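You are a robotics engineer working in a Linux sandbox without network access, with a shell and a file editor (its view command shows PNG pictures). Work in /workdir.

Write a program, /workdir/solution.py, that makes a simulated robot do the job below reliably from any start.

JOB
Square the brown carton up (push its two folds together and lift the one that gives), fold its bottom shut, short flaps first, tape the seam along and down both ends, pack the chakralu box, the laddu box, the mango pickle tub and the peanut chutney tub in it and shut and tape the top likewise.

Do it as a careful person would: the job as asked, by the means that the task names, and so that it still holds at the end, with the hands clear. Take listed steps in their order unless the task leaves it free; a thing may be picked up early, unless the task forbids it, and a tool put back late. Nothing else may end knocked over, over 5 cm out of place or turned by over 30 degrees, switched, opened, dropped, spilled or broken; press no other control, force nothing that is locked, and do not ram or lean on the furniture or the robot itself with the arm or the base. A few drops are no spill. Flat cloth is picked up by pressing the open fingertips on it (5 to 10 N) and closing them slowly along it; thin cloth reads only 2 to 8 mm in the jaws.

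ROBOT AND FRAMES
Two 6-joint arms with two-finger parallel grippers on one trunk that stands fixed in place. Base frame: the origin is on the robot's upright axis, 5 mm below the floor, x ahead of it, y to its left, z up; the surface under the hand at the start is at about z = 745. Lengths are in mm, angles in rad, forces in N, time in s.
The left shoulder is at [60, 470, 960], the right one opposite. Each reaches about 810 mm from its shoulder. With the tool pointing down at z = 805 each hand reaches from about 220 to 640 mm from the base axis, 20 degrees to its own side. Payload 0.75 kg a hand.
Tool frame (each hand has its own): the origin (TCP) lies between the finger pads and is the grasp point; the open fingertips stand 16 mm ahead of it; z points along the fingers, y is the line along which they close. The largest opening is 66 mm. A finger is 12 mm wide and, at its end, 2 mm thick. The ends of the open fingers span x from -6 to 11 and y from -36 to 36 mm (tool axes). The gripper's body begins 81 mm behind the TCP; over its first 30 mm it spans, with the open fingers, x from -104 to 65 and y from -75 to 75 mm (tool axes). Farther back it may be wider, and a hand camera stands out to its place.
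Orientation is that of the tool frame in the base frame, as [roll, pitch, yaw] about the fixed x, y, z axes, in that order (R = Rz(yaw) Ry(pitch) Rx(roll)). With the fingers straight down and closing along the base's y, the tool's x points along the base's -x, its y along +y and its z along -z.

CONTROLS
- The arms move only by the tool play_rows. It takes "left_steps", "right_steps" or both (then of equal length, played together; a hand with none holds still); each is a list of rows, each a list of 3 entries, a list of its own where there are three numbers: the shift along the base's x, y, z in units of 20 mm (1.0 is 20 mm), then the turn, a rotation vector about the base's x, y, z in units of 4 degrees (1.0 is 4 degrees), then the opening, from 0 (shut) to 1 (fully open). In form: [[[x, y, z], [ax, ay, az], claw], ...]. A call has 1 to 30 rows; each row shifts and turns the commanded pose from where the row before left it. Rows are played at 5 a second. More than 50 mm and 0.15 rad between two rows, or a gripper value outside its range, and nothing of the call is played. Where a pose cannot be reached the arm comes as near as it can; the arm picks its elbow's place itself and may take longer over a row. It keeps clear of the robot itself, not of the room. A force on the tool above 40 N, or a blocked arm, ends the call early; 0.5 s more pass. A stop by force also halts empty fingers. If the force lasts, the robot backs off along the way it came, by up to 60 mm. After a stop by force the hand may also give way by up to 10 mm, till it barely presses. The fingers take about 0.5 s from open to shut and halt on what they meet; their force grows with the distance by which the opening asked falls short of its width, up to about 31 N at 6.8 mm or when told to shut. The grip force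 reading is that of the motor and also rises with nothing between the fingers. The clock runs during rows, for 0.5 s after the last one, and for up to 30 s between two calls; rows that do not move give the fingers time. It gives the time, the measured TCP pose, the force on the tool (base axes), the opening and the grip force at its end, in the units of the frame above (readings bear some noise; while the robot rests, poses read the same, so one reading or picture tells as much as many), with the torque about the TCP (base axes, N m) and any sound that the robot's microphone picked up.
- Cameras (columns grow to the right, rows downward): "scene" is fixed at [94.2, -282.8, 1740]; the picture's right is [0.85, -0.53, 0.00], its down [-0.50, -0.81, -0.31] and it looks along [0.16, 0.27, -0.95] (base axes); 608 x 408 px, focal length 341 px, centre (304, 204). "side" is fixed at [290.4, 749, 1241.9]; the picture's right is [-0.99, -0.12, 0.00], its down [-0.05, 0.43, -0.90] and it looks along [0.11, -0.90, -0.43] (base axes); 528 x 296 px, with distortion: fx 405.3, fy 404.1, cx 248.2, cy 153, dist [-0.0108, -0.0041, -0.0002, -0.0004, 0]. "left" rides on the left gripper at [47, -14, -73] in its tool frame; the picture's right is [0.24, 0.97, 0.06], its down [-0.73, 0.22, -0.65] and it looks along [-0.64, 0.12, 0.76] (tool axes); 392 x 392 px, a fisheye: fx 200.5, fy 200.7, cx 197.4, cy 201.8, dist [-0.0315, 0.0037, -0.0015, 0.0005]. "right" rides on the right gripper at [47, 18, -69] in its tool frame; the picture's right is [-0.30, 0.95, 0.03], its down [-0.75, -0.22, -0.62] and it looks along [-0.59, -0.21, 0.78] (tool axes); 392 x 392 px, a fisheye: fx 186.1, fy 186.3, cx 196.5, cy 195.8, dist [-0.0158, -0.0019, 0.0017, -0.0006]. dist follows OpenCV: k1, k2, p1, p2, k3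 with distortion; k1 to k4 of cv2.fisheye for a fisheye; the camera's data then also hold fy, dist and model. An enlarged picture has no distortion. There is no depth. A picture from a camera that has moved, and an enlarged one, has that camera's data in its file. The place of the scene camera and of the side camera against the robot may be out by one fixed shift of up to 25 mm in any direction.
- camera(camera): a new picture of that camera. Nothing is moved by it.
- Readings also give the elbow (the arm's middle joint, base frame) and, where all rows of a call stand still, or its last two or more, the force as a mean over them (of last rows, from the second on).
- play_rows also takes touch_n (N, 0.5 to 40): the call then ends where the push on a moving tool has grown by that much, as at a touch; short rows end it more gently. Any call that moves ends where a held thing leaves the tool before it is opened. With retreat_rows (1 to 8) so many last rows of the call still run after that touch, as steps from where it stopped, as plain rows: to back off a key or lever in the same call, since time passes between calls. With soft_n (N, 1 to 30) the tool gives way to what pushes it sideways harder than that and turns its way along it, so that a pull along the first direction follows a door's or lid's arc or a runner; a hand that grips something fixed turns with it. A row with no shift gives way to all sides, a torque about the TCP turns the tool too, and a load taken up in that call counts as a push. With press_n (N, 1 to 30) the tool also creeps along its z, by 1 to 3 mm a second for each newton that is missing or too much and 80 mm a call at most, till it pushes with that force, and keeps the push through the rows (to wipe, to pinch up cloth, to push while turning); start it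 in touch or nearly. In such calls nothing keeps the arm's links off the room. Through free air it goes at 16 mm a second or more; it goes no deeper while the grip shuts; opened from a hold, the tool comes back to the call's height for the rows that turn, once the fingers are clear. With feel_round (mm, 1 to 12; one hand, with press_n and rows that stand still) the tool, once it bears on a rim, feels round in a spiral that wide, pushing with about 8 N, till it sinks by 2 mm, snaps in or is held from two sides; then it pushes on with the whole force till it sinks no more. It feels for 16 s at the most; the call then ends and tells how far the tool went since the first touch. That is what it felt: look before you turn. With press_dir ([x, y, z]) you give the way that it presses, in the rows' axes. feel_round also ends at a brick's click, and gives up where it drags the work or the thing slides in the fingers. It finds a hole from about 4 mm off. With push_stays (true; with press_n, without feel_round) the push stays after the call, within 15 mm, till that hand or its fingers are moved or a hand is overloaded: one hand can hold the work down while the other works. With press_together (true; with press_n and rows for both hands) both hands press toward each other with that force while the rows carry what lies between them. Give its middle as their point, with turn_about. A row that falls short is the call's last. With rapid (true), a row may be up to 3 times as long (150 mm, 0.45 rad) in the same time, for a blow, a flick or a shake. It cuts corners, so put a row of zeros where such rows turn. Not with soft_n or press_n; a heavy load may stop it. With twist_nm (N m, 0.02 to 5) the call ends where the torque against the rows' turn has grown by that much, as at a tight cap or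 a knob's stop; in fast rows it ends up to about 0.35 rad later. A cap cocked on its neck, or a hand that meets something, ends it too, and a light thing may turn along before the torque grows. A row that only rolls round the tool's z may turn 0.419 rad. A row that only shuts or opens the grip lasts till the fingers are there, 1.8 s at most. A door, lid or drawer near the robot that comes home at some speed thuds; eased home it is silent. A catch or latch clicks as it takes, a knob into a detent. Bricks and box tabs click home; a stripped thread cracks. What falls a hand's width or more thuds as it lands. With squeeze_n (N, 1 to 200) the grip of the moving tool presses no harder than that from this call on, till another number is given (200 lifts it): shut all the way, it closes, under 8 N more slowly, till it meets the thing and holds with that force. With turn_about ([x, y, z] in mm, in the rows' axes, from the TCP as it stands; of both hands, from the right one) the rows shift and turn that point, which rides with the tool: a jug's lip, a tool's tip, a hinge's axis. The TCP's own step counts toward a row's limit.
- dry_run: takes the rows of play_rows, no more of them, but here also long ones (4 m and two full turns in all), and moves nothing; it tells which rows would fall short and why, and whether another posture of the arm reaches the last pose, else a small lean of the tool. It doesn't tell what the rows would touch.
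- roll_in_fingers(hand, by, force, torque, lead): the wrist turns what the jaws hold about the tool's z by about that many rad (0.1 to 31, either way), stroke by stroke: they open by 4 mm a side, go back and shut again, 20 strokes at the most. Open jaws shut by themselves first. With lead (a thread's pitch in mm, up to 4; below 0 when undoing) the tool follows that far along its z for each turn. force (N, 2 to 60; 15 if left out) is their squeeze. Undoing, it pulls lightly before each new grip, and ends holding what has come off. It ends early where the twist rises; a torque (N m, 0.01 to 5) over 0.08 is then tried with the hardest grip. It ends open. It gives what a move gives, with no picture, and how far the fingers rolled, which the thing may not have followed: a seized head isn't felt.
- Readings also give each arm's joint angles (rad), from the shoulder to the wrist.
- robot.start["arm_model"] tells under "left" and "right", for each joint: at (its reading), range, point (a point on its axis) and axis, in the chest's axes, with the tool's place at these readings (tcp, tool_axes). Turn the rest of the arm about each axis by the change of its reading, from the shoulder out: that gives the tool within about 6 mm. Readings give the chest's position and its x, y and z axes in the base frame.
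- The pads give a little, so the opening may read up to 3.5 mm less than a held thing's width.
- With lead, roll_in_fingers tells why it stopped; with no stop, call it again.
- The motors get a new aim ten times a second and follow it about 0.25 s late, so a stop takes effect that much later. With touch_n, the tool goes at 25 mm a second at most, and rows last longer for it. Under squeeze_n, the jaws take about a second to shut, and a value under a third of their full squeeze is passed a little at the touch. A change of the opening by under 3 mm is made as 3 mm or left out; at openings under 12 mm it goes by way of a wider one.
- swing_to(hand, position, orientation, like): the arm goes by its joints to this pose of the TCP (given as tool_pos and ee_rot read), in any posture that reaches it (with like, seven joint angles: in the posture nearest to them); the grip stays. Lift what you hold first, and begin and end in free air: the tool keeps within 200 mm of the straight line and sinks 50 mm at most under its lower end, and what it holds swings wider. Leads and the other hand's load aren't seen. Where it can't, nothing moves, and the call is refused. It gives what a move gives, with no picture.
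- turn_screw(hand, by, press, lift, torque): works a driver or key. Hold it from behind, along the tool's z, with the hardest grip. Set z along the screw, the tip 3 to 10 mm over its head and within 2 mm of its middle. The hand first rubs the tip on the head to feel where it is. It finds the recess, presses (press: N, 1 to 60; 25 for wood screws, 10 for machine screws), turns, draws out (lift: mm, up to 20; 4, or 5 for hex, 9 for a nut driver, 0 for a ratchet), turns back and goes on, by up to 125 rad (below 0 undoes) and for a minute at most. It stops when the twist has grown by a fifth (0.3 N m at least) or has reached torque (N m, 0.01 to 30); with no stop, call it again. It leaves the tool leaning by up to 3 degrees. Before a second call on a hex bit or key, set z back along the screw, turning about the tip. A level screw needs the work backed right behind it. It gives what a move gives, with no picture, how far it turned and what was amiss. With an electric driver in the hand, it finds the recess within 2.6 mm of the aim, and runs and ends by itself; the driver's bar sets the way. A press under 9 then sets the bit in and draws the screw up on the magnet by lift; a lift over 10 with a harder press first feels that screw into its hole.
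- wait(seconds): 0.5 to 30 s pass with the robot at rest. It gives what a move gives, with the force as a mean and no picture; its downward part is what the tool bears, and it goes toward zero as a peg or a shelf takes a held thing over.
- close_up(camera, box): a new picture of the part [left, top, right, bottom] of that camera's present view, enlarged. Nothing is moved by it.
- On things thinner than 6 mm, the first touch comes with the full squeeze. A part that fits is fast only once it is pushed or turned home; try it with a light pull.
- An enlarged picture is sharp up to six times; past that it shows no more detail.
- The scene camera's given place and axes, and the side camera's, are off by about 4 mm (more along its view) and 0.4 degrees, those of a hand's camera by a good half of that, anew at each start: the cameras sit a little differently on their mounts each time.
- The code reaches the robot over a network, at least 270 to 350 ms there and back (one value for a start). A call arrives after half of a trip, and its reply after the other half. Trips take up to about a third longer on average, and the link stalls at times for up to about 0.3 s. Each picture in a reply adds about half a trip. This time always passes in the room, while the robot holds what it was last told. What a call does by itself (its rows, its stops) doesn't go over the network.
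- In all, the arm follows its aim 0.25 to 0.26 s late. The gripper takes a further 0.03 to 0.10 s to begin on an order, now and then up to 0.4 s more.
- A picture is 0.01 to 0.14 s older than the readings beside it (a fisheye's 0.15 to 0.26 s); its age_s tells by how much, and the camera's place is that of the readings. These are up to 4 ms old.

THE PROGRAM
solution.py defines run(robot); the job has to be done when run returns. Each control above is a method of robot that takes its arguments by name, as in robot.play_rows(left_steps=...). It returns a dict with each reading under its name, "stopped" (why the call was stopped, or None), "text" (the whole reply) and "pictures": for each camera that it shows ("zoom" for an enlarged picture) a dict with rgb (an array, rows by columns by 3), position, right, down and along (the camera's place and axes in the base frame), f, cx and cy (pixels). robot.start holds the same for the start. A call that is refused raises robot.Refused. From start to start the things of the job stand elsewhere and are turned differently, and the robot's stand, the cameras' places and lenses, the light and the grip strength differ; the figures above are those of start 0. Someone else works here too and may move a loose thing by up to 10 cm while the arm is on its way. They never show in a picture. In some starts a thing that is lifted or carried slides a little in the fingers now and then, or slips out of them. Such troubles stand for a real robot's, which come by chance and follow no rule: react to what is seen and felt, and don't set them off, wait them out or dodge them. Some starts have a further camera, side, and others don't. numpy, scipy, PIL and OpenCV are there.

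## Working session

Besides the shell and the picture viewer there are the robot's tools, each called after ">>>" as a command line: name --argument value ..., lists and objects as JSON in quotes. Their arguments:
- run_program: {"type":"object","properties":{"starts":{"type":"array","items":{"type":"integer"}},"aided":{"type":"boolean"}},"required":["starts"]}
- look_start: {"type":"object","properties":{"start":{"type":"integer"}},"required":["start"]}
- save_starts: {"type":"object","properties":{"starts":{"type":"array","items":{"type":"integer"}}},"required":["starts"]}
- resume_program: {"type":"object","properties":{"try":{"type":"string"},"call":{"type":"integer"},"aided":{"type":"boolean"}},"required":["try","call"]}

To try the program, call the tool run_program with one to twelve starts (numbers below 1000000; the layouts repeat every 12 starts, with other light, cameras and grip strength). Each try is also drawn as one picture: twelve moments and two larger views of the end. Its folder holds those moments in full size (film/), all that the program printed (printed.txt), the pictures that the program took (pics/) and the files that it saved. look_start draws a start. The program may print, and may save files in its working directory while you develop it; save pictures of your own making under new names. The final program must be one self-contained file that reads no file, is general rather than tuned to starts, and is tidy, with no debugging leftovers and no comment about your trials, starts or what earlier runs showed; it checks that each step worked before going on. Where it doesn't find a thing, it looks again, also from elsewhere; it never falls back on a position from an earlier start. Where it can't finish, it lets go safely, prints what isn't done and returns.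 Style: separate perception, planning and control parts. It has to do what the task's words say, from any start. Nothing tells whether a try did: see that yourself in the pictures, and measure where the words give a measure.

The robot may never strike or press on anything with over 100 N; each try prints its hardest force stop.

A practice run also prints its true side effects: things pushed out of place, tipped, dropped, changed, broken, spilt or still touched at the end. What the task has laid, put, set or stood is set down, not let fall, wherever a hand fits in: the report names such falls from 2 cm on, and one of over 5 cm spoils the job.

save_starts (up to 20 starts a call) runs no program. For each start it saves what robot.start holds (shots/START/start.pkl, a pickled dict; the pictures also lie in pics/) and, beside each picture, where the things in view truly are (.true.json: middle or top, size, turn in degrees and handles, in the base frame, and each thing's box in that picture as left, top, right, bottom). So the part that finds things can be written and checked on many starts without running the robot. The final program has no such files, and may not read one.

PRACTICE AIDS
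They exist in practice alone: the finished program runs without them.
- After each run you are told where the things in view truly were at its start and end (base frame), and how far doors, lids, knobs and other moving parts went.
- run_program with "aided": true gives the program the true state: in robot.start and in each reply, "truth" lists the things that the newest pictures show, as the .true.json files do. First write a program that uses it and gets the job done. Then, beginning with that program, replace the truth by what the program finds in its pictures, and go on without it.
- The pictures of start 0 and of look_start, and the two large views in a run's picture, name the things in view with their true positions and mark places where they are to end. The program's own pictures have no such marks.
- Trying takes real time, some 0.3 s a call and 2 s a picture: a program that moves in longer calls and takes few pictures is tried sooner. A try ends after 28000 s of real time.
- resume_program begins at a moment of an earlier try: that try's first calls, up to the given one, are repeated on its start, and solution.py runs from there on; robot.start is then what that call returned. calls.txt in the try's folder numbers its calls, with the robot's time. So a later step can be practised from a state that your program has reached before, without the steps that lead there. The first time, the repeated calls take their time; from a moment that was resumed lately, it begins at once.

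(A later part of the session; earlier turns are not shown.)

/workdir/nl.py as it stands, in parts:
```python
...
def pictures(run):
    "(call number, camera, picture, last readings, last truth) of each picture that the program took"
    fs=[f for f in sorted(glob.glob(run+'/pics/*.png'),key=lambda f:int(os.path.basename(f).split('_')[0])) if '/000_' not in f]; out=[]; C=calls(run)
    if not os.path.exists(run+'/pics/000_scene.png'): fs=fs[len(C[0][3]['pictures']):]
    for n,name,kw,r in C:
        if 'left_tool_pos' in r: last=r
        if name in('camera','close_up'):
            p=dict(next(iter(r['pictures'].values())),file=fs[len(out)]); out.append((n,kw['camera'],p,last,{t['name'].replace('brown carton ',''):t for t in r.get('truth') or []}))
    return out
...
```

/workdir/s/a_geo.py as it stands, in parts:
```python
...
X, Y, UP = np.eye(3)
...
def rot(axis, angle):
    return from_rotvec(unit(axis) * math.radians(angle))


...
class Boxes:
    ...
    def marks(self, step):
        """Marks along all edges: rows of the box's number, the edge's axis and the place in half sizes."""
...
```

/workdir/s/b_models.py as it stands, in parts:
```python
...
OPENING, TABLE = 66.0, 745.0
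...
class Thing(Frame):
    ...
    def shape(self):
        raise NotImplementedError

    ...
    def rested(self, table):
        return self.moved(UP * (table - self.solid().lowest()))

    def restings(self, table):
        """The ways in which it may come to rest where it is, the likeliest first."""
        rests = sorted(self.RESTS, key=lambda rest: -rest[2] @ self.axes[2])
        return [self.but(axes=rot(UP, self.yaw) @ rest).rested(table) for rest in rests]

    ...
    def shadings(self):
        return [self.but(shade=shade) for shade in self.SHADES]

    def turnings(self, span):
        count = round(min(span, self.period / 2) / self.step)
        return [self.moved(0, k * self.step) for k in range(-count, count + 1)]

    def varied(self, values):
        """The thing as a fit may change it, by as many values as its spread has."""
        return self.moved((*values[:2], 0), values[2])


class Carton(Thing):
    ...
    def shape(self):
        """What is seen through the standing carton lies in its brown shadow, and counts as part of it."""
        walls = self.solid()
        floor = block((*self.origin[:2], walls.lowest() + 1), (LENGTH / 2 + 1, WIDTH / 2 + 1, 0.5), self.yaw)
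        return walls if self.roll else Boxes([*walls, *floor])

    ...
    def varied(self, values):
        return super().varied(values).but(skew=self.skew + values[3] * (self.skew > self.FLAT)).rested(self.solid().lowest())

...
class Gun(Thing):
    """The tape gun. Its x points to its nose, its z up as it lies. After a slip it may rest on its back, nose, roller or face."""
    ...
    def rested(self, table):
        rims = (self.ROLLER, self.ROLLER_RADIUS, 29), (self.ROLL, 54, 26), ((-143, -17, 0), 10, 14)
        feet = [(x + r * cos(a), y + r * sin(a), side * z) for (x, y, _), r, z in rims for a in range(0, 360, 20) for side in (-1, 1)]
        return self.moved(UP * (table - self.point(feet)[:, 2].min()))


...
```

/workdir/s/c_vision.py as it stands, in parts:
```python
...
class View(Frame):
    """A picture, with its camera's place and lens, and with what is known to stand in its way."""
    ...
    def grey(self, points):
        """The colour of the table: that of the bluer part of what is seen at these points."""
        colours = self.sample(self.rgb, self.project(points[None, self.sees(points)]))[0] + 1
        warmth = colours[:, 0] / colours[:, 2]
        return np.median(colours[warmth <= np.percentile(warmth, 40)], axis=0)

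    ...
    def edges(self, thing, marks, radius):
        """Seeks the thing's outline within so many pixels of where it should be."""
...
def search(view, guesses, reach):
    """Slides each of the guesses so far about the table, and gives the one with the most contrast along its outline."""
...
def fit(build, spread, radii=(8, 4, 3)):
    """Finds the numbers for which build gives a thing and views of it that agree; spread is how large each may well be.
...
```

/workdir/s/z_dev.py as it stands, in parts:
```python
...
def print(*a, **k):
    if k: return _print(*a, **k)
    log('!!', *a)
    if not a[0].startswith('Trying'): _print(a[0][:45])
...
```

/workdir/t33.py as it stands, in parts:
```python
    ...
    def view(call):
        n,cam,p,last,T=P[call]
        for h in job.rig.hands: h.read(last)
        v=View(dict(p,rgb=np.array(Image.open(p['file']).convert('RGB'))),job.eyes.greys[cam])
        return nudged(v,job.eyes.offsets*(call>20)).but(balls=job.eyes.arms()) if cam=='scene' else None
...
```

```bash
cd /workdir && cat s/z_dev.py; ls runs/110_start141/pics | grep png | sed 's/.png//' | awk -F_ '$1>700 && $1<1100' | tr '\n' ' '; ls *.py
```

```text
import pickle as _pk, io as _io, time as _time, traceback as _tb, base64 as _b64, types as _ty
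np.set_printoptions(precision=1, suppress=True, linewidth=200)
_LOG = open('log.txt', 'w'); STATE = None; STOP = None; D = {}
def log(*a):
    print('#%d' % D['spy'].n, *a, file=_LOG); _LOG.flush()
PANELS = [f'{s} bottom flap' for s in ('front', 'right', 'back', 'left')] + ['brown carton', 'right wall', 'back wall', 'left wall'] + [f'{s} top flap' for s in ('front', 'right', 'back', 'left')]
class Spy:
    def __init__(self, robot):
        self._r = robot; self.start = robot.start; self.Refused = robot.Refused; self.n = 0; self.T = {}; self.last = robot.start
        self.f = open('calls.pkl', 'wb'); self.dump('start', {}, robot.start)
    def dump(self, name, kw, r):
        d = {k: v for k, v in r.items() if k != 'pictures'}
        d['pictures'] = {c: {a: b for a, b in p.items() if a != 'rgb'} for c, p in r.get('pictures', {}).items()}
        _pk.dump((self.n, name, kw, d), self.f); self.f.flush()
        if r.get('truth'): self.T = {t['name'].replace('brown carton ', ''): t for t in r['truth']}
        if 't' in r: self.last = r
    def __getattr__(self, name):
        fn = getattr(self._r, name)
        def call(**kw):
            self.n += 1
            try: r = fn(**kw)
            except self.Refused as e: log('REFUSED', name, e); raise
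            self.dump(name, kw, r)
            extra = [l for l in r['text'].split('\n') if not l.startswith(('left_', 'right_', 'chest', 't:', 'taken', 'stops so far')) and 'joints allow' not in l and 'of its own' not in l]
            if extra: log(name, ' | '.join(extra))
            return r
        return call
def true_thing(name, like):
    T = D['spy'].T
    if name == 'carton':
        S = ('front', 'right', 'back', 'left'); sk = [T[k]['now'] for k in ('left wall', 'right wall') if k in T] + [180 - T[k]['now'] for k in ('back wall',) if k in T]
        k = [i for i, n in enumerate(PANELS) if n in T]
        if not sk or len(k) < 4: return None
        c = Carton((0, 0, 0), np.eye(3), sk[0]); c.flaps = np.array([[T.get(f'{s} {e} flap', {}).get('now', -1) for s in S] for e in ('bottom', 'top')], float)
        P = c.shape().centres[k]; Q = np.array([T[PANELS[i]]['centre'] for i in k], float)
        F = Rotation.align_vectors(Q - Q.mean(0), P - P.mean(0))[0].as_matrix(); c = c.but(origin=Q.mean(0) - F @ P.mean(0), axes=F)
        t = c if F[:, 2] @ like.axes[:, 2] > -0.3 else c.flipped()
    else:
        t = T.get(name.replace('tape gun', 'red tape gun'))
        if t is None: return None
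        t = Frame(t['centre'], rot(UP, t['yaw'])).but(tilt=t.get('tilt', 0))
    return t.moved(*D.get('conv', (0, 0)))
def tell(name, c):
    t = true_thing(name, c); out = [name.split()[0], c.origin, '%.1f' % c.yaw]
    if name == 'carton': out += ['roll', c.roll, 'skew %.0f' % c.skew]
    if t is not None:
        out += ['| err', c.origin - t.origin, '%.1f' % wrap(c.yaw - t.yaw, c.period or 1e-9)]
        out += ['roll', t.roll, 'tip %.0f' % math.degrees(math.asin(t.axes[2, 0])), 'skew %.0f' % t.skew, t.flaps.round().astype(int).tolist()] if name == 'carton' else ['tilt', t.tilt]
    return out
def hook(cls, name):
    def deco(fn):
        old = getattr(cls, name); new = lambda *a, **k: fn(old, *a, **k); new.__name__ = name; setattr(cls, name, new)
    return deco
_fit = fit
def fit(*a, **k):
    r = _fit(*a, **k); D.setdefault('fits', []).append(r[1].sum(0).tolist()); D['x'] = r[0]; return r
@hook(Eyes, 'locate')
def _(old, e, name, tries, reach, span, *a, **k):
    D['fits'] = []; ok = old(e, name, tries, reach, span, *a, **k); best = max(D['fits'], key=lambda f: f[0] / (f[1] + 10), default=None)
    log('  see', *(tell(name, e.room.things[name]) if ok else [name, 'NOT FOUND']), best, 'r%d' % reach); return ok
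for _n in ('flap_angles', 'moved_things', 'taped'):
    @hook(Eyes, _n)
    def _(old, e, *a):
        r = old(e, *a)
        if r != []: log('  ', old.__name__, r)
        return r
def true_gun(guess):
    g = D['spy'].T['red tape gun']; gc = np.array(g['centre']); h = np.array(g['handles'][0])
    def res(x):
        A = from_rotvec(x) @ guess
        cands = [math.degrees(math.atan2(A[1, k], A[0, k])) for k in (0, 1)]
        yaw = min(((c - g['yaw'] + 90) % 180 - 90 for c in cands), key=abs) if abs(A[2, 0]) > 0.7 else (cands[0] - g['yaw'] + 90) % 180 - 90
        return np.r_[gc + A @ vec(-93.7, -17.7, 0) - h, 0.02 * yaw, np.degrees(np.arccos(A[2, 2])) - g.get('tilt', 0), 3 * x]
    return Gun(gc, from_rotvec(least_squares(res, np.zeros(3)).x) @ guess).moved(*D.get('conv', (0, 0)))
@hook(Eyes, 'held_gun')
def _(old, e, hand):
    D['fits'] = []
    try: r = old(e, hand)
    finally: log('  held gun', D['x'], D['fits'])
    g = hand.tool.outer(r)
    if 'red tape gun' in D['spy'].T: log('    roller err', (g.point(Gun.ROLLER) - true_gun(g.axes).point(Gun.ROLLER)) @ e.room.things['carton'].axes)
    return r
@hook(Way, 'hemmed')
def _(old, w, g):
    old(w, g); w.why = getattr(w, 'why', {}) | {k.split()[0]: round(float(x)) for k, x in g.items() if x < 8}
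@hook(Worker, 'approach')
def _(old, job, plan):
    ways = old(job, plan); log(' at', list(ways[0].phases)[1:4], *['%s %s %.2f' % (w.hand.name[0], w.why or '', w.ease) for w in ways]); return ways
@hook(Rig, 'perform')
def _(old, rig, ways, phase, *a):
    try: old(rig, ways, phase, *a)
    finally:
        out = []
        for w in ways:
            h = w.hand
            if phase not in w.phases: continue
            out += [h.name[0], (h.tool.origin - w.poses(phase)[-1].origin) @ w.frame.axes, 'F%.0f w%.0f' % (np.linalg.norm(D['spy'].last[h.name + '_ft_force']), h.width)]
            if isinstance(h.held, Gun) and 'cut' in w.phases and 'red tape gun' in D['spy'].T: out += ['roller', w.frame.local(true_gun(h.tool.outer(h.held).axes).point(Gun.ROLLER))]
        c = rig.room.things.get('carton'); t = c and true_thing('carton', c)
        if t is not None and 'reach' not in ways[0].phases: out += ['| c', t.origin.round(), '%.0f' % t.yaw, t.roll, 'tip %.0f' % math.degrees(math.asin(t.axes[2, 0])), 'sk %.0f' % t.skew, t.flaps[0].round().astype(int).tolist()]
        log('    ', phase, *out)
@hook(Job, 'tape_wall')
def _(old, job, *a):
    D['wall'] = job
    try: old(job, *a)
    finally: D['wall'] = None
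@hook(Rig, 'trace')
def _(old, rig, poses, *a):
    old(rig, poses, *a); job = D.get('wall')
    if job:
        h = job.right; c = job.carton; p = poses[h][-1]; g = h.tool.outer(h.held); pitch = lambda g: math.degrees(math.atan2(-g.axes[2, 0], g.axes[:, 0] @ c.axes[:, 0]))
        out = ['z%.0f F%.1f' % (c.local(p.point(p.push[0]))[2], np.linalg.norm(p.push[1])), 'read', c.local(g.point(Gun.ROLLER)).round(), 'p%.0f w%.1f' % (pitch(g), h.width)]
        if 'red tape gun' in D['spy'].T:
            t = true_gun(g.axes); out += ['true', c.local(t.point(Gun.ROLLER)).round(), 'p%.0f' % pitch(t)]; tc = true_thing('carton', c)
            if tc is not None: out += ['c', c.local(tc.point((0, 0, 30)))[:2].round()]
        log('      press', *out, 'rips', rig.heard.count('rip'))
@hook(Rig, 'feel')
def _(old, rig, steps):
    a = {h: h.tool.origin for h in steps}; old(rig, steps)
    log('     feel', *['%s %s F%.0f' % (h.name[0], h.tool.origin - a[h], np.linalg.norm(D['spy'].last[h.name + '_ft_force'])) for h in steps])
class _P(_pk.Pickler):
    def persistent_id(self, o):
        if isinstance(o, Spy): return 'robot'
        if isinstance(o, (type, _ty.FunctionType)) and globals().get(o.__name__) is o: return o.__name__
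class _U(_pk.Unpickler):
    def persistent_load(self, k): return D['spy'] if k == 'robot' else globals()[k]
class Enough(Exception): pass
_print = print
def print(*a, **k):
    if k: return _print(*a, **k)
    log('!!', *a)
    if not a[0].startswith('Trying'): _print(a[0][:45])
@hook(Job, 'attempt')
def _(old, job, title, *a):
    n = D['spy'].n; log('==', title, 't', D['spy'].last.get('t'), 'wall %.0f cpu %.0f' % (_time.time() - D['t0'], _time.process_time()))
    with open('state_%d.pkl' % n, 'wb') as f: _P(f).dump((job, n, D.get('conv')))
    if STOP and any(s in title for s in STOP.split('|')): raise Enough()
    ok = old(job, title, *a)
    if 'calibrate' in title and ok:
        log('  ', D['fits'][-1], D['x'][4:], 'table %.1f' % job.room.table); t = true_thing('carton', job.carton)
        if t is not None: D['conv'] = job.carton.origin - t.origin, job.carton.yaw - t.yaw; log('  conv', *D['conv'])
    return ok
@hook(Job, 'recover')
def _(old, job, failure):
    if STOP and 'fail' in STOP: raise Enough()
    old(job, failure)
def run(robot):
    D['spy'] = spy = Spy(robot); D['t0'] = _time.time()
    if STATE:
        job, spy.n, conv = _U(_io.BytesIO(_b64.b64decode(STATE))).load()
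        if conv is not None: D['conv'] = conv
    else: job = Job(spy)
    try: job.do()
    except Enough: pass
    except Exception: log(_tb.format_exc()); raise
    log('== end t', spy.last.get('t'), 'wall %.0f' % (_time.time() - D['t0']))
1000_zoom 1003_zoom 1005_right 1008_zoom 1013_zoom 1014_zoom 1015_zoom 1018_zoom 1020_right 1023_right 1033_zoom 713_zoom 714_zoom 720_zoom 725_zoom 736_zoom 737_zoom 740_zoom 742_right 745_zoom 748_zoom 750_right 753_zoom 756_zoom 758_right 761_zoom 766_zoom 767_zoom 770_zoom 772_right 775_zoom 778_zoom 780_right 783_zoom 787_zoom 789_right 792_zoom 797_zoom 798_zoom 801_zoom 803_right 806_zoom 809_zoom 811_right 814_zoom 817_zoom 819_right 822_zoom 827_zoom 828_zoom 831_zoom 833_right 836_zoom 840_zoom 842_right 845_zoom 848_zoom 850_right 853_zoom 858_zoom 859_zoom 865_zoom 870_zoom 877_zoom 879_right 884_right 900_zoom 902_zoom 903_right 949_zoom 950_zoom 951_zoom 955_left 960_right 962_zoom 968_zoom 973_zoom 983_zoom 984_zoom 987_zoom 989_right 992_zoom 995_zoom 997_right c1.py
cal1.py
cal2.py
e1.py
fake.py
fd.py
fd2.py
fk.py
fm.py
fn.py
fr.py
fr2.py
mont.py
nl.py
ol.py
p2.py
pl.py
pv.py
q1.py
q2.py
q3.py
q4.py
solution.py
st.py
sub.py
t1.py
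t10.py
t11.py
t12.py
t13.py
t14.py
t15.py
t16.py
t17.py
t18.py
t19.py
t2.py
t20.py
t21.py
t22.py
t23.py
t3.py
t30.py
t31.py
t32.py
t33.py
t34.py
t35.py
t4.py
t40.py
t41.py
t42.py
t43.py
t44.py
t45.py
t46.py
t47.py
t5.py
t50.py
t51.py
t52.py
t53.py
t54.py
t55.py
t56.py
t57.py
t58.py
t59.py
t6.py
t60.py
t61.py
t62.py
t7.py
t8.py
t9.py
tc.py
tg.py
tg2.py
tips.py
tl.py
tq.py
tr.py
tt.py
tw.py
ver.py
```

```bash
cd /workdir && python3 mont.py 110_start141 5 714_zoom 736_zoom 740_zoom 742_right 745_zoom 748_zoom 750_right 753_zoom 865_zoom 870_zoom 877_zoom 879_right 987_zoom 989_right 992_zoom 997_right 1008_zoom 1015_zoom 1020_right 1033_zoom; cat mont.py; cat runs/110_start141/pics/742_right.json; sed -n 738,746p runs/110_start141/calls.txt | cut -c1-300; ls runs/110_start141; cat t62.py | head -40
```

```text
# mont.py RUN cols name...: montage of the program's pictures -> /tmp/a.png
import sys
from PIL import Image, ImageDraw
run,cols,*names=sys.argv[1:]; cols=int(cols); w=1500//cols; h=w*408//608
W=Image.new('RGB',(w*cols,h*-(-len(names)//cols)))
for k,n in enumerate(names):
    i=Image.open(f'/workdir/runs/{run}/pics/{n}.png').convert('RGB'); s=min(w/i.width,h/i.height); i=i.resize((int(i.width*s),int(i.height*s))); ImageDraw.Draw(i).text((3,3),n,fill=(255,255,0)); W.paste(i,(w*(k%cols),h*(k//cols)))
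W.save('/tmp/a.png')
{"position": [525.1, -356.0, 903.4], "right": [0.8629, 0.5047, -0.0276], "down": [0.4096, -0.6663, 0.6232], "along": [0.2961, -0.5489, -0.7816], "f": 193.8, "cx": 202.1, "cy": 198.8, "fy": 193.9, "dist": [-0.0244, 0.0129, 0.0012, 0.0003], "model": "fisheye", "age_s": 0.187}738 2099.7 s play_rows
739 2100.1 s close_up
740 2106.5 s play_rows
741 2110.4 s play_rows
742 2110.8 s close_up
743 2112.3 s wait
744 2112.7 s camera
745 2116.7 s play_rows
746 2120.6 s play_rows
calls.txt
film
film.png
pics
printed.txt
solution.py
# can the carton be brought back to the taping station after it was pushed away?
from fk import *
for i in map(int,sys.argv[1:]):
    r,job=setup(i); job.TRIES=1
    for stop in ('tape the bottom','tape the top'):
        while job.todo[0][0]!=stop: assert job.attempt(*job.todo[0]); job.todo.pop(0)
        job.bring(job.TAPING); things=dict(job.things); c=job.carton; out=[]
        for u,v,yaw in ((-40,0,0),(-70,0,0),(-100,0,0),(-145,0,-3),(-190,0,0),(0,-80,0),(0,80,0),(80,0,0),(-40,0,20),(-40,0,-20)):
            job.things.update(things); job.things['carton']=c.moved(c.axes@vec(u,v,0),yaw)
            try: job.bring(job.TAPING); s='ok'
            except Failed as e: s=str(e)[4:9]+str(e)[46:90]; job.rig.park()
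            out.append(f'{u},{v},{yaw}: {s}')
        print(i,stop,*out,sep=' | ',flush=True); job.things.update(things)
```

View /tmp/a.png

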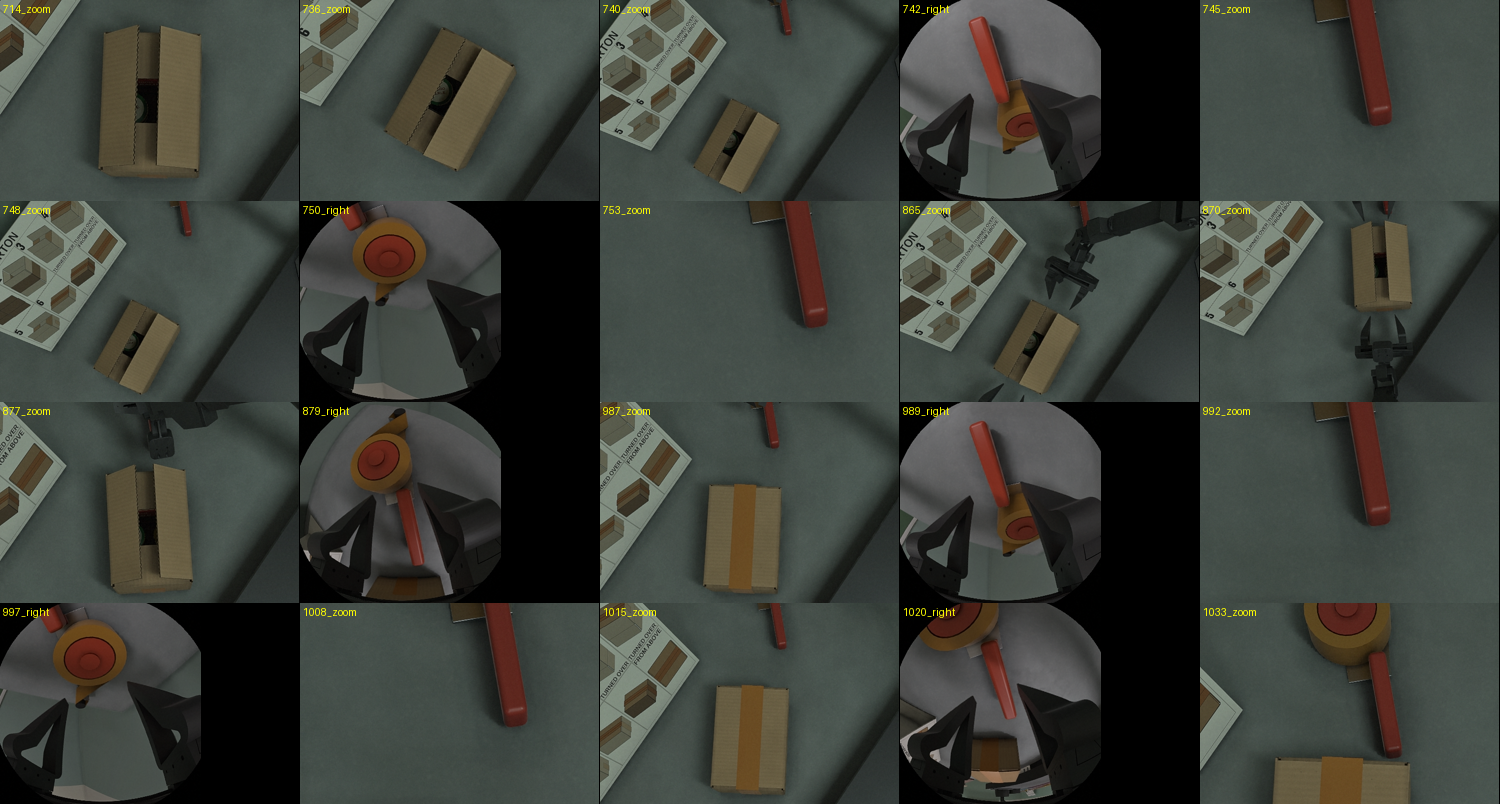

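```bash
cd /workdir && grep -n "def grasps_of" -A32 s/f_strokes.py; grep -n "def lifting_the_gun" -A22 s/f_strokes.py; cat runs/110_start141/pics/745_zoom.json; echo; cat runs/110_start141/pics/753_zoom.json; echo; cat runs/110_start141/pics/750_right.json; echo; cat runs/110_start141/pics/879_right.json; echo; sed -n 1,60p fk.py; cat ol.py
```

```text
178:def grasps_of(thing, leans=(26,)):
179-    if isinstance(thing, Gun):
180-        return GUN_TOWS
181-    return [grasp_of(thing, turn, lean) for lean in leans for turn in (range(0, 360, 30) if thing.is_tub else (90, -90))]
182-
183-
184-def picking_up(grasp):
185-    return {'ready': [grasp.moved(UP * 65)], 'over': [grasp.moved(UP * 24)], 'reach': [grasp], 'lift': [grasp.moved(UP * z).but(grip=0.0) for z in (0, 50)]}
186-
187-
188-def shifting(goal, lift, grasp):
189-    """Told in the frame of the thing that is shifted to the goal."""
190-    there = goal.outer(grasp)
191-    shut = [pose.but(grip=0.0) for pose in (grasp, grasp.moved(UP * lift), there.moved(UP * lift), there)]
192-    return {'ready': [grasp.moved(UP * 70)], 'over': [grasp.moved(UP * 36)], 'reach': [grasp], 'lift': shut[:2], 'carry': shut[2:],
193-            'leave': [there.moved(UP * 60)]}
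194-
195-
196-def slot_for(good, column, row):
197-    return vec(66 * column, row * min(36, WIDTH / 2 - good.size[0] / 2 - 4), good.size[2] / 2 - SHORT_HINGE)
198-
199-
200-def free_slots(good, packed):
201-    """The places in the carton, as (column, row), where none of the packed goods lies. Boxes belong at the ends, tubs between them."""
202-    slots = [(column, row) for row in (1, -1) for column in (1, -1, 0)
203-             if all(other.solid().distance(slot_for(good, column, row)) > 0.3 * good.size[0] for other in packed)]
204-    return [slot for slot in slots if good.is_tub == (slot[0] == 0)] or slots
205-
206-
207-def putting_in(good, side, column, row):
208-    """To get to an end column, the fingers reach in under the short flap."""
209-    poses = []
210-    for share, u, v, z in ((0, 51, 20, 190), (0, 46, 20, 150), (0.3, 32, 3, 95), (0.8, 12, 0, 45), (1, 1, 0, 15), (1, 0, 0, 0)):
149:def lifting_the_gun(sign, turn, shift):
150-    """Told in the gun's frame. The gun is rolled upright on the table before it is lifted, so that it does not pivot in the fingers."""
151-    lift = []
152-    for roll in range(0, 91, 10):
153-        axes = rot(UP, turn * roll / 90) @ rot(Y, 20 * sin(roll)) @ rot(X, sign * roll)
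154-        gun = Gun(GUN_GRASP.origin + shift * roll / 90 - axes @ GUN_GRASP.origin, axes)
155-        lift.append(gun.rested(3 * max(0, roll - 70) - 29).outer(GUN_GRASP).but(grip=0.0))
156-    return {'ready': [GUN_GRASP.moved(UP * 80)], 'over': [GUN_GRASP.moved(UP * 50)], 'reach': [GUN_GRASP], 'lift': lift}
157-
158-
159-def laying_the_gun_down(gun, table, goal, spot, roll, turn, lift, lean, sign):
160-    """Told in the frame of the gun. Held at this spot, it is taken to the goal and rolled over there till it is past its balance."""
161-    def pose(share, rise, tilt):
162-        axes = rot(UP, turn * share) @ level @ rot(Y, 15 * tilt) @ rot(X, roll * tilt) @ level.T @ gun.axes
163-        stage = Gun(gun.point(spot) * (1 - share) + goal.point(spot) * share - axes @ spot, axes)
164-        return gun.inner(stage.rested(table + rise)).outer(grasp).but(grip=0.0)
165-
166-    level, up = rot(UP, gun.yaw), gun.axes[2]
167-    grasp = gun.inner(Pose(gun.point(spot), level @ tool_axes((lean, 0, -1), sign * Y), 1.0 if spot[0] > 0 else 0.8))
168-    carry = [pose(share, lift, 0) for share in (0.25, 0.5, 0.75, 1)] + [pose(1, 0, tilt) for tilt in np.linspace(0, 1, 6)]
169-    return {'ready': [grasp.moved(up * 70)], 'over': [grasp.moved(up * 48)], 'reach': [grasp], 'lift': [pose(0, 0, 0), pose(0, lift, 0)],
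170-            'carry': carry, 'leave': [carry[-1].moved(-70 * carry[-1].axes[:, 2]).but(grip=grasp.grip)]}
171-
{"position": [231.5, 2.6, 1746.4], "right": [-0.827, -0.5622, 0.0], "down": [-0.5582, 0.8212, -0.1183], "along": [0.0665, -0.0978, -0.993], "f": 2280.4, "cx": 417.7, "cy": 946.8, "age_s": 0.117}
{"position": [231.5, 2.6, 1746.4], "right": [-0.827, -0.5622, 0.0], "down": [-0.5582, 0.8212, -0.1183], "along": [0.0665, -0.0978, -0.993], "f": 2298.0, "cx": 491.1, "cy": 954.1, "age_s": 0.086}
{"position": [603.5, -392.3, 912.4], "right": [0.8577, 0.5093, 0.0699], "down": [0.2042, -0.4624, 0.8628], "along": [0.4718, -0.7258, -0.5007], "f": 193.8, "cx": 202.1, "cy": 198.8, "fy": 193.9, "dist": [-0.0244, 0.0129, 0.0012, 0.0003], "model": "fisheye", "age_s": 0.171}
{"position": [552.1, -430.9, 931.3], "right": [-0.8454, -0.5212, -0.1162], "down": [-0.5204, 0.853, -0.0395], "along": [0.1197, 0.0271, -0.9924], "f": 193.8, "cx": 202.1, "cy": 198.8, "fy": 193.9, "dist": [-0.0244, 0.0129, 0.0012, 0.0003], "model": "fisheye", "age_s": 0.192}
# kinematic stand-in for the whole job: python3 fk.py [-v] LAYOUT...
from nl import *
V='-v' in sys.argv
_hem=Way.hemmed; SEEN=[]
def hem(w,g):
    _hem(w,g); w.why=getattr(w,'why',{})|{k.split()[0]:round(float(x)) for k,x in g.items() if x<8}; SEEN.append(w); del SEEN[:-300]
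Way.hemmed=hem
_ch=Room.choose
def ch(room,*a,**k):
    SEEN.clear()
    try: return _ch(room,*a,**k)
    except Failed as e: raise NoRoom(str(e)+str([(w.why,round(w.ease,2)) for w in sorted(SEEN,key=lambda w:-w.gap)[:1]]))
Room.choose=ch
_br=Hand.braced; Hand.braced=lambda h,p,n:_br(h,p,n) if h.held else p
class Fake:
    class Refused(Exception): pass
    def __init__(s,i):
        s.start=pickle.load(open(f'/workdir/shots/{i}/start.pkl','rb')); s.r={k:v for k,v in s.start.items() if k!='pictures'}|dict(stopped=None,text=''); s.n=0; s.t=0
    def bind(s,job): s.job=job; s.h={h.name:h for h in job.rig.hands}; s.told={n:h.told for n,h in s.h.items()}; s.w={}
    def put(s,h,near=None):
        H=s.h[h]; old=np.delete(s.r[h+'_joint angles'],2); q=H.nominal.posture(s.told[h],old if near is None else near)
        if q is None or H.arm.margin(q)<0: print('   OUT OF REACH',h,s.told[h].origin); return
        s.r[h+'_joint angles']=np.insert(q,2,0)
    def done(s,t):
        for h,H in s.h.items():
            if np.abs(np.delete(s.r[h+'_joint angles'],2)-H.aim).max()>0.2: print('   POSTURE',h)
            T=H.nominal.tool(H.aim); s.r.update({h+'_tool_pos':T.origin,h+'_ee_rot':Rotation.from_matrix(T.axes).as_euler('xyz'),h+'_joint angles':np.insert(H.aim,2,0)})
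        s.n+=1; s.t+=t+0.35; return dict(s.r,heard='rip '*5)
    def play_rows(s,**kw):
        for h in s.h:
            for d,w,g in kw.get(h+'_steps',[]):
                n=len(kw[h+'_steps']); assert n<=30 and np.linalg.norm(d)<=2.5 and np.linalg.norm(w)*4<=8.59
                s.told[h]=Frame(s.told[h].origin+np.array(d)*20,from_rotvec(np.radians(w)*4)@s.told[h].axes); s.put(h)
                if g>0: s.w[h]=0
                elif 'squeeze_n' in kw: s.w[h]=21 if kw['squeeze_n']>100 else 53
                s.r[h+'_gripper_width']=max(66*g,s.w.get(h,0))
        return s.done(n/5+0.5)
    def swing_to(s,hand,position,orientation,like):
        s.told[hand]=Frame(position,Rotation.from_euler('xyz',orientation).as_matrix()); s.put(hand,np.delete(like,2)); return s.done(2)
    def wait(s,seconds): return s.done(seconds)
def world(i):
    T=truths(i); c=flat_truth(T); table=c.solid().lowest(); W={'carton':c}
    ex=json.load(open('/workdir/extra.json')).get(str(i),{}); T=ex|T
    for n,g in {'tape gun':Gun(BASE.origin,BASE.axes),**GOODS}.items():
        t=T[n.replace('tape','red tape')]; W[n]=g.moved(t['centre'],t['yaw']).rested(table)
    t=T['carton leaflet']; l=Leaflet(t['centre'],rot(UP,t['yaw'])); W['leaflet']=l.moved(-l.axes[:,1]*81).rested(table)
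    return W,table
def setup(i):
    r=Fake(i); job=Job(r); r.bind(job); W,table=world(i); E=job.eyes
    def find(name,*g):
        if name=='carton' and job.todo[0][0].startswith('find'): g=[W[name]]
        job.things[name]=g[0]; return True
    def locate(name,tries,reach,span,**k): job.things[name]=W[name] if reach>200 else tries[0][1]; return True
    E.find=find; E.locate=locate; E.overhead=E.around=E.from_hand=lambda *a:None; E.moved_things=lambda:[]; E.flap_angles=lambda f,e:[80]*len(f); E.taped=lambda *a:True; E.held_gun=lambda h:h.held
    import nl; nl.calibrate=lambda c,s,shots:((c,np.zeros(6),list(shots)),np.ones((1,2)))
    job.rig.feel=lambda steps:job.rig.trace({h:[h.goal.moved(4.5*s)] for h,s in steps.items()},20)
    pf=job.rig.perform
    def perform(ways,phase,*a):
        pf(ways,phase,*a); h=job.right
        h=job.left
# offline: loads the library parts
import sys, pickle
for _f in ('kin','cam','model','plan','ctl','things'): exec(open(f'/workdir/src/{_f}.py').read())
np.set_printoptions(precision=0,suppress=True,linewidth=200)
```

```bash
cd /workdir && grep -n "GUN_TOWS\|GUN_GRASP =" -A2 s/f_strokes.py | head -20; cat nl.py | head -30
cat > t63.py <<'E'
from nl import *
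import json
from PIL import Image
R='/workdir/runs/110_start141/pics/'
def pic(n):
    p=json.load(open(R+n+'.json')); p['rgb']=np.array(Image.open(R+n+'.png').convert('RGB')); return p
tab=np.array([(x,y,TABLE) for x in range(320,640,15) for y in range(-500,450,15)])
gs=View(pic('000_scene')).grey(tab); gr=View(pic('000_right')).grey(tab)
def loc(view,g,reach,span):
    out=[]
    for s in g.shadings():
        s=search(view,s.turnings(span),reach); v,((f,n),)=fit(lambda v:(s.varied(v),[view]),s.spread); t=s.varied(v)
        e=view.edges(t,t.shape().marks(t.grain),2); print('  ',t.origin.round(),round(t.yaw),f,n,'handle',(e.marks[:,0]==0).sum()); out.append((f/(n+10),t))
    return max(out,key=lambda a:a[0])[1]
g=Gun((570,-450,0),np.eye(3)).rested(745)
for n in ('879_right','742_right','750_right'):
    print(n); t=loc(View(pic(n),gr),g,150 if n[0]=='8' else 20,180 if n[0]=='8' else 9)
    if n[0]=='8': g=t
for n in ('745_zoom','753_zoom'):
    print(n); loc(View(pic(n),gs),g,40,12)
E
ls runs/110_start141/pics | head -8; python3 t63.py
```

```text
126:GUN_GRASP = Pose((-44, -17, -5), tool_axes((0.8, 0, -1), -Y), 0.7)
127:GUN_TOWS = [Pose((x, -17, 0), tool_axes((*lean, -1), closing), 0.7) for x, *lean in
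128-            ((-75, 0, 0), (-110, 0.2, 0), (-135, 0.5, 0), (-80, -0.5, 0), (-90, 0, 0.3), (-90, 0, -0.3)) for closing in (-Y, Y)]
129-
--
180:        return GUN_TOWS
181-    return [grasp_of(thing, turn, lean) for lean in leans for turn in (range(0, 360, 30) if thing.is_tub else (90, -90))]
182-
# offline helpers on the new code base
import sys; sys.tracebacklimit=4
import sys, json, pickle, glob, os, time
for _f in sorted(glob.glob('/workdir/s/[a-h]_*.py')): exec(compile(open(_f).read(), _f, 'exec'))
from PIL import Image
np.set_printoptions(precision=1,suppress=True,linewidth=200)
def log(*a): pass
def pic(f):
    d=json.load(open(f[:-4]+'.json')); d['rgb']=np.array(Image.open(f).convert('RGB')); return d
def calls(run):
    out=[]
    with open(run+'/calls.pkl','rb') as f:
        while True:
            try: out.append(pickle.load(f))
            except EOFError: break
    return out
def truths(i):
    T={}
    for f in glob.glob(f'/workdir/shots/{i}/pics/*.true.json'):
        for t in json.load(open(f))['things']: T[t['name'].replace('brown carton ','')]=t
    for c in calls(f'/workdir/runs/073_start{i}'):
        for t in c[3].get('truth') or []: T[t['name'].replace('brown carton ','')]=t
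    return T
PANELS=[f'{s} bottom flap' for s in('front','right','back','left')]+['brown carton','right wall','back wall','left wall']+[f'{s} top flap' for s in('front','right','back','left')]
def flat_truth(T):
    c=Carton((400,0,750),rot(UP,-90)@rot(X,90),2); k=[i for i,n in enumerate(PANELS) if n in T]; b=np.array([T[PANELS[i]]['centre'] for i in k])
    x=least_squares(lambda x:(c.moved(x[:3],x[3]).shape().centres[k]-b).ravel(),np.zeros(4)).x
    return c.moved(x[:3],x[3])
def draw(view,*things,gain=90):
    im=np.clip(view.rgb*gain,0,255).astype(np.uint8).copy()
000_left.json
000_left.png
000_right.json
000_right.png
000_scene.json
000_scene.png
000_side.json
000_side.png
879_right
   [ 612. -449.  774.] -45 132 174 handle 61
   [ 612. -449.  774.] -46 124 174 handle 57
742_right
   [ 603. -450.  774.] -46 53 162 handle 43
   [ 602. -450.  774.] -45 53 162 handle 54
750_right
   [ 604. -448.  774.] -49 79 129 handle 9
   [ 603. -448.  774.] -48 75 144 handle 6
745_zoom
   [ 611. -440.  774.] -46 52 53 handle 53
   [ 613. -438.  774.] -45 27 53 handle 43
753_zoom
   [ 613. -442.  774.] -46 45 52 handle 50
   [ 613. -438.  774.] -45 27 53 handle 43
```

```bash
cd /workdir && ls runs/110_start141/pics | grep png | sed 's/.png//' | awk -F_ '$1>380 && $1<490' | tr '\n' ' '; echo
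cat > t64.py <<'E'
from nl import *
R='/workdir/runs/110_start141/pics/'
P=lambda n:pic(R+n+'.png')
tab=np.array([(x,y,TABLE) for x in range(320,640,15) for y in range(-500,450,15)])
gs=View(P('000_scene')).grey(tab)
g=Gun((611,-440,0),rot(UP,-46)).rested(745)
for n in sys.argv[1:]:
    view=View(P(n),gs); print(n)
    for r in g.restings(745):
        out=[]
        for s in r.shadings():
            s=search(view,s.turnings(12),40); v,((f,m),)=fit(lambda v:(s.varied(v),[view]),s.spread); t=s.varied(v)
            e=view.edges(t,t.shape().marks(t.grain),2); h=(e.marks[:,0]==0).sum(); out+=['|',t.origin.round(),round(t.yaw),f,m,'%.2f'%(f/(m+10)),'handle',h,'rest',len(e.marks)-h]
        print('  up',r.axes[2].round(1),*out)
E
python3 t64.py 745_zoom 753_zoom 992_zoom 1008_zoom 1033_zoom
```

```text
382_right 396_zoom 399_zoom 400_right 447_zoom 448_zoom 449_zoom 453_left 459_right 466_zoom 471_zoom 484_zoom 489_zoom 
745_zoom
  up [0. 0. 1.] | [ 611. -440.  774.] -46 52 53 0.83 handle 53 rest 0 | [ 611. -441.  774.] -46 29 53 0.46 handle 34 rest 0
  up [0.1 1.  0. ] | [ 595. -459.  790.] -50 20 78 0.23 handle 31 rest 0 | [ 595. -459.  790.] -50 15 56 0.23 handle 35 rest 0
  up [ 0.4 -0.9  0. ] | [ 616. -465.  795.] -56 0 44 0.00 handle 0 rest 0 | [ 621. -475.  795.] -56 0 40 0.00 handle 0 rest 0
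  up [-0.8 -0.7  0. ] | [ 591. -429.  833.] -56 19 39 0.39 handle 0 rest 20 | [ 590. -429.  833.] -56 16 39 0.33 handle 0 rest 22
  up [ 0.  0. -1.] | [ 587. -464.  774.] -46 52 53 0.83 handle 53 rest 0 | [ 587. -464.  774.] -46 29 53 0.46 handle 34 rest 0
753_zoom
  up [0. 0. 1.] | [ 612. -440.  774.] -46 51 53 0.81 handle 53 rest 0 | [ 611. -441.  774.] -46 29 53 0.46 handle 37 rest 0
  up [0.1 1.  0. ] | [ 595. -459.  790.] -50 22 78 0.25 handle 33 rest 0 | [ 596. -459.  790.] -50 15 56 0.23 handle 26 rest 0
  up [ 0.4 -0.9  0. ] | [ 616. -465.  795.] -56 0 44 0.00 handle 0 rest 0 | [ 621. -475.  795.] -56 0 40 0.00 handle 0 rest 0
  up [-0.8 -0.7  0. ] | [ 591. -429.  833.] -56 18 39 0.37 handle 0 rest 20 | [ 597. -427.  833.] -46 39 55 0.60 handle 0 rest 31
  up [ 0.  0. -1.] | [ 587. -464.  774.] -46 51 53 0.81 handle 53 rest 0 | [ 587. -464.  774.] -46 29 53 0.46 handle 37 rest 0
992_zoom
  up [0. 0. 1.] | [ 612. -443.  774.] -46 48 52 0.77 handle 52 rest 0 | [ 614. -441.  774.] -45 28 52 0.45 handle 45 rest 0
  up [0.1 1.  0. ] | [ 586. -450.  790.] -50 16 84 0.17 handle 22 rest 0 | [ 604. -454.  790.] -46 23 52 0.37 handle 27 rest 0
  up [ 0.4 -0.9  0. ] | [ 617. -463.  795.] -45 19 43 0.36 handle 20 rest 0 | [ 579. -414.  795.] -57 13 94 0.12 handle 0 rest 15
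  up [-0.8 -0.7  0. ] | [ 598. -430.  833.] -47 32 51 0.52 handle 0 rest 40 | [ 598. -430.  833.] -47 31 48 0.53 handle 0 rest 49
  up [ 0.  0. -1.] | [ 591. -469.  774.] -46 40 50 0.67 handle 46 rest 0 | [ 590. -465.  774.] -45 28 52 0.45 handle 45 rest 0
1008_zoom
  up [0. 0. 1.] | [ 613. -443.  774.] -46 50 52 0.81 handle 51 rest 0 | [ 614. -441.  774.] -45 29 52 0.47 handle 44 rest 0
  up [0.1 1.  0. ] | [ 593. -443.  790.] -46 20 59 0.29 handle 20 rest 0 | [ 604. -454.  790.] -46 23 52 0.37 handle 27 rest 0
  up [ 0.4 -0.9  0. ] | [ 621. -475.  795.] -56 0 40 0.00 handle 0 rest 0 | [ 579. -413.  795.] -57 13 93 0.13 handle 0 rest 16
  up [-0.8 -0.7  0. ] | [ 592. -432.  833.] -56 19 38 0.40 handle 0 rest 22 | [ 598. -430.  833.] -47 48 63 0.66 handle 0 rest 38
  up [ 0.  0. -1.] | [ 588. -466.  774.] -46 50 52 0.81 handle 52 rest 0 | [ 587. -467.  774.] -46 29 52 0.47 handle 36 rest 0
1033_zoom
  up [0. 0. 1.] | [ 595. -395.  774.] -46 24 87 0.25 handle 37 rest 0 | [ 598. -420.  774.] -52 31 104 0.27 handle 26 rest 0
  up [0.1 1.  0. ] | [ 595. -414.  790.] -46 19 80 0.21 handle 21 rest 0 | [ 600. -454.  790.] -56 16 53 0.25 handle 22 rest 0
  up [ 0.4 -0.9  0. ] | [ 583. -410.  795.] -48 17 127 0.12 handle 18 rest 7 | [ 594. -450.  795.] -57 15 46 0.27 handle 20 rest 0
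  up [-0.8 -0.7  0. ] | [ 611. -455.  833.] -51 0 0 0.00 handle 0 rest 0 | [ 599. -433.  833.] -52 15 30 0.38 handle 0 rest 17
  up [ 0.  0. -1.] | [ 637. -414.  774.] -53 3 57 0.04 handle 2 rest 0 | [ 646. -430.  774.] -56 1 50 0.02 handle 1 rest 0
```

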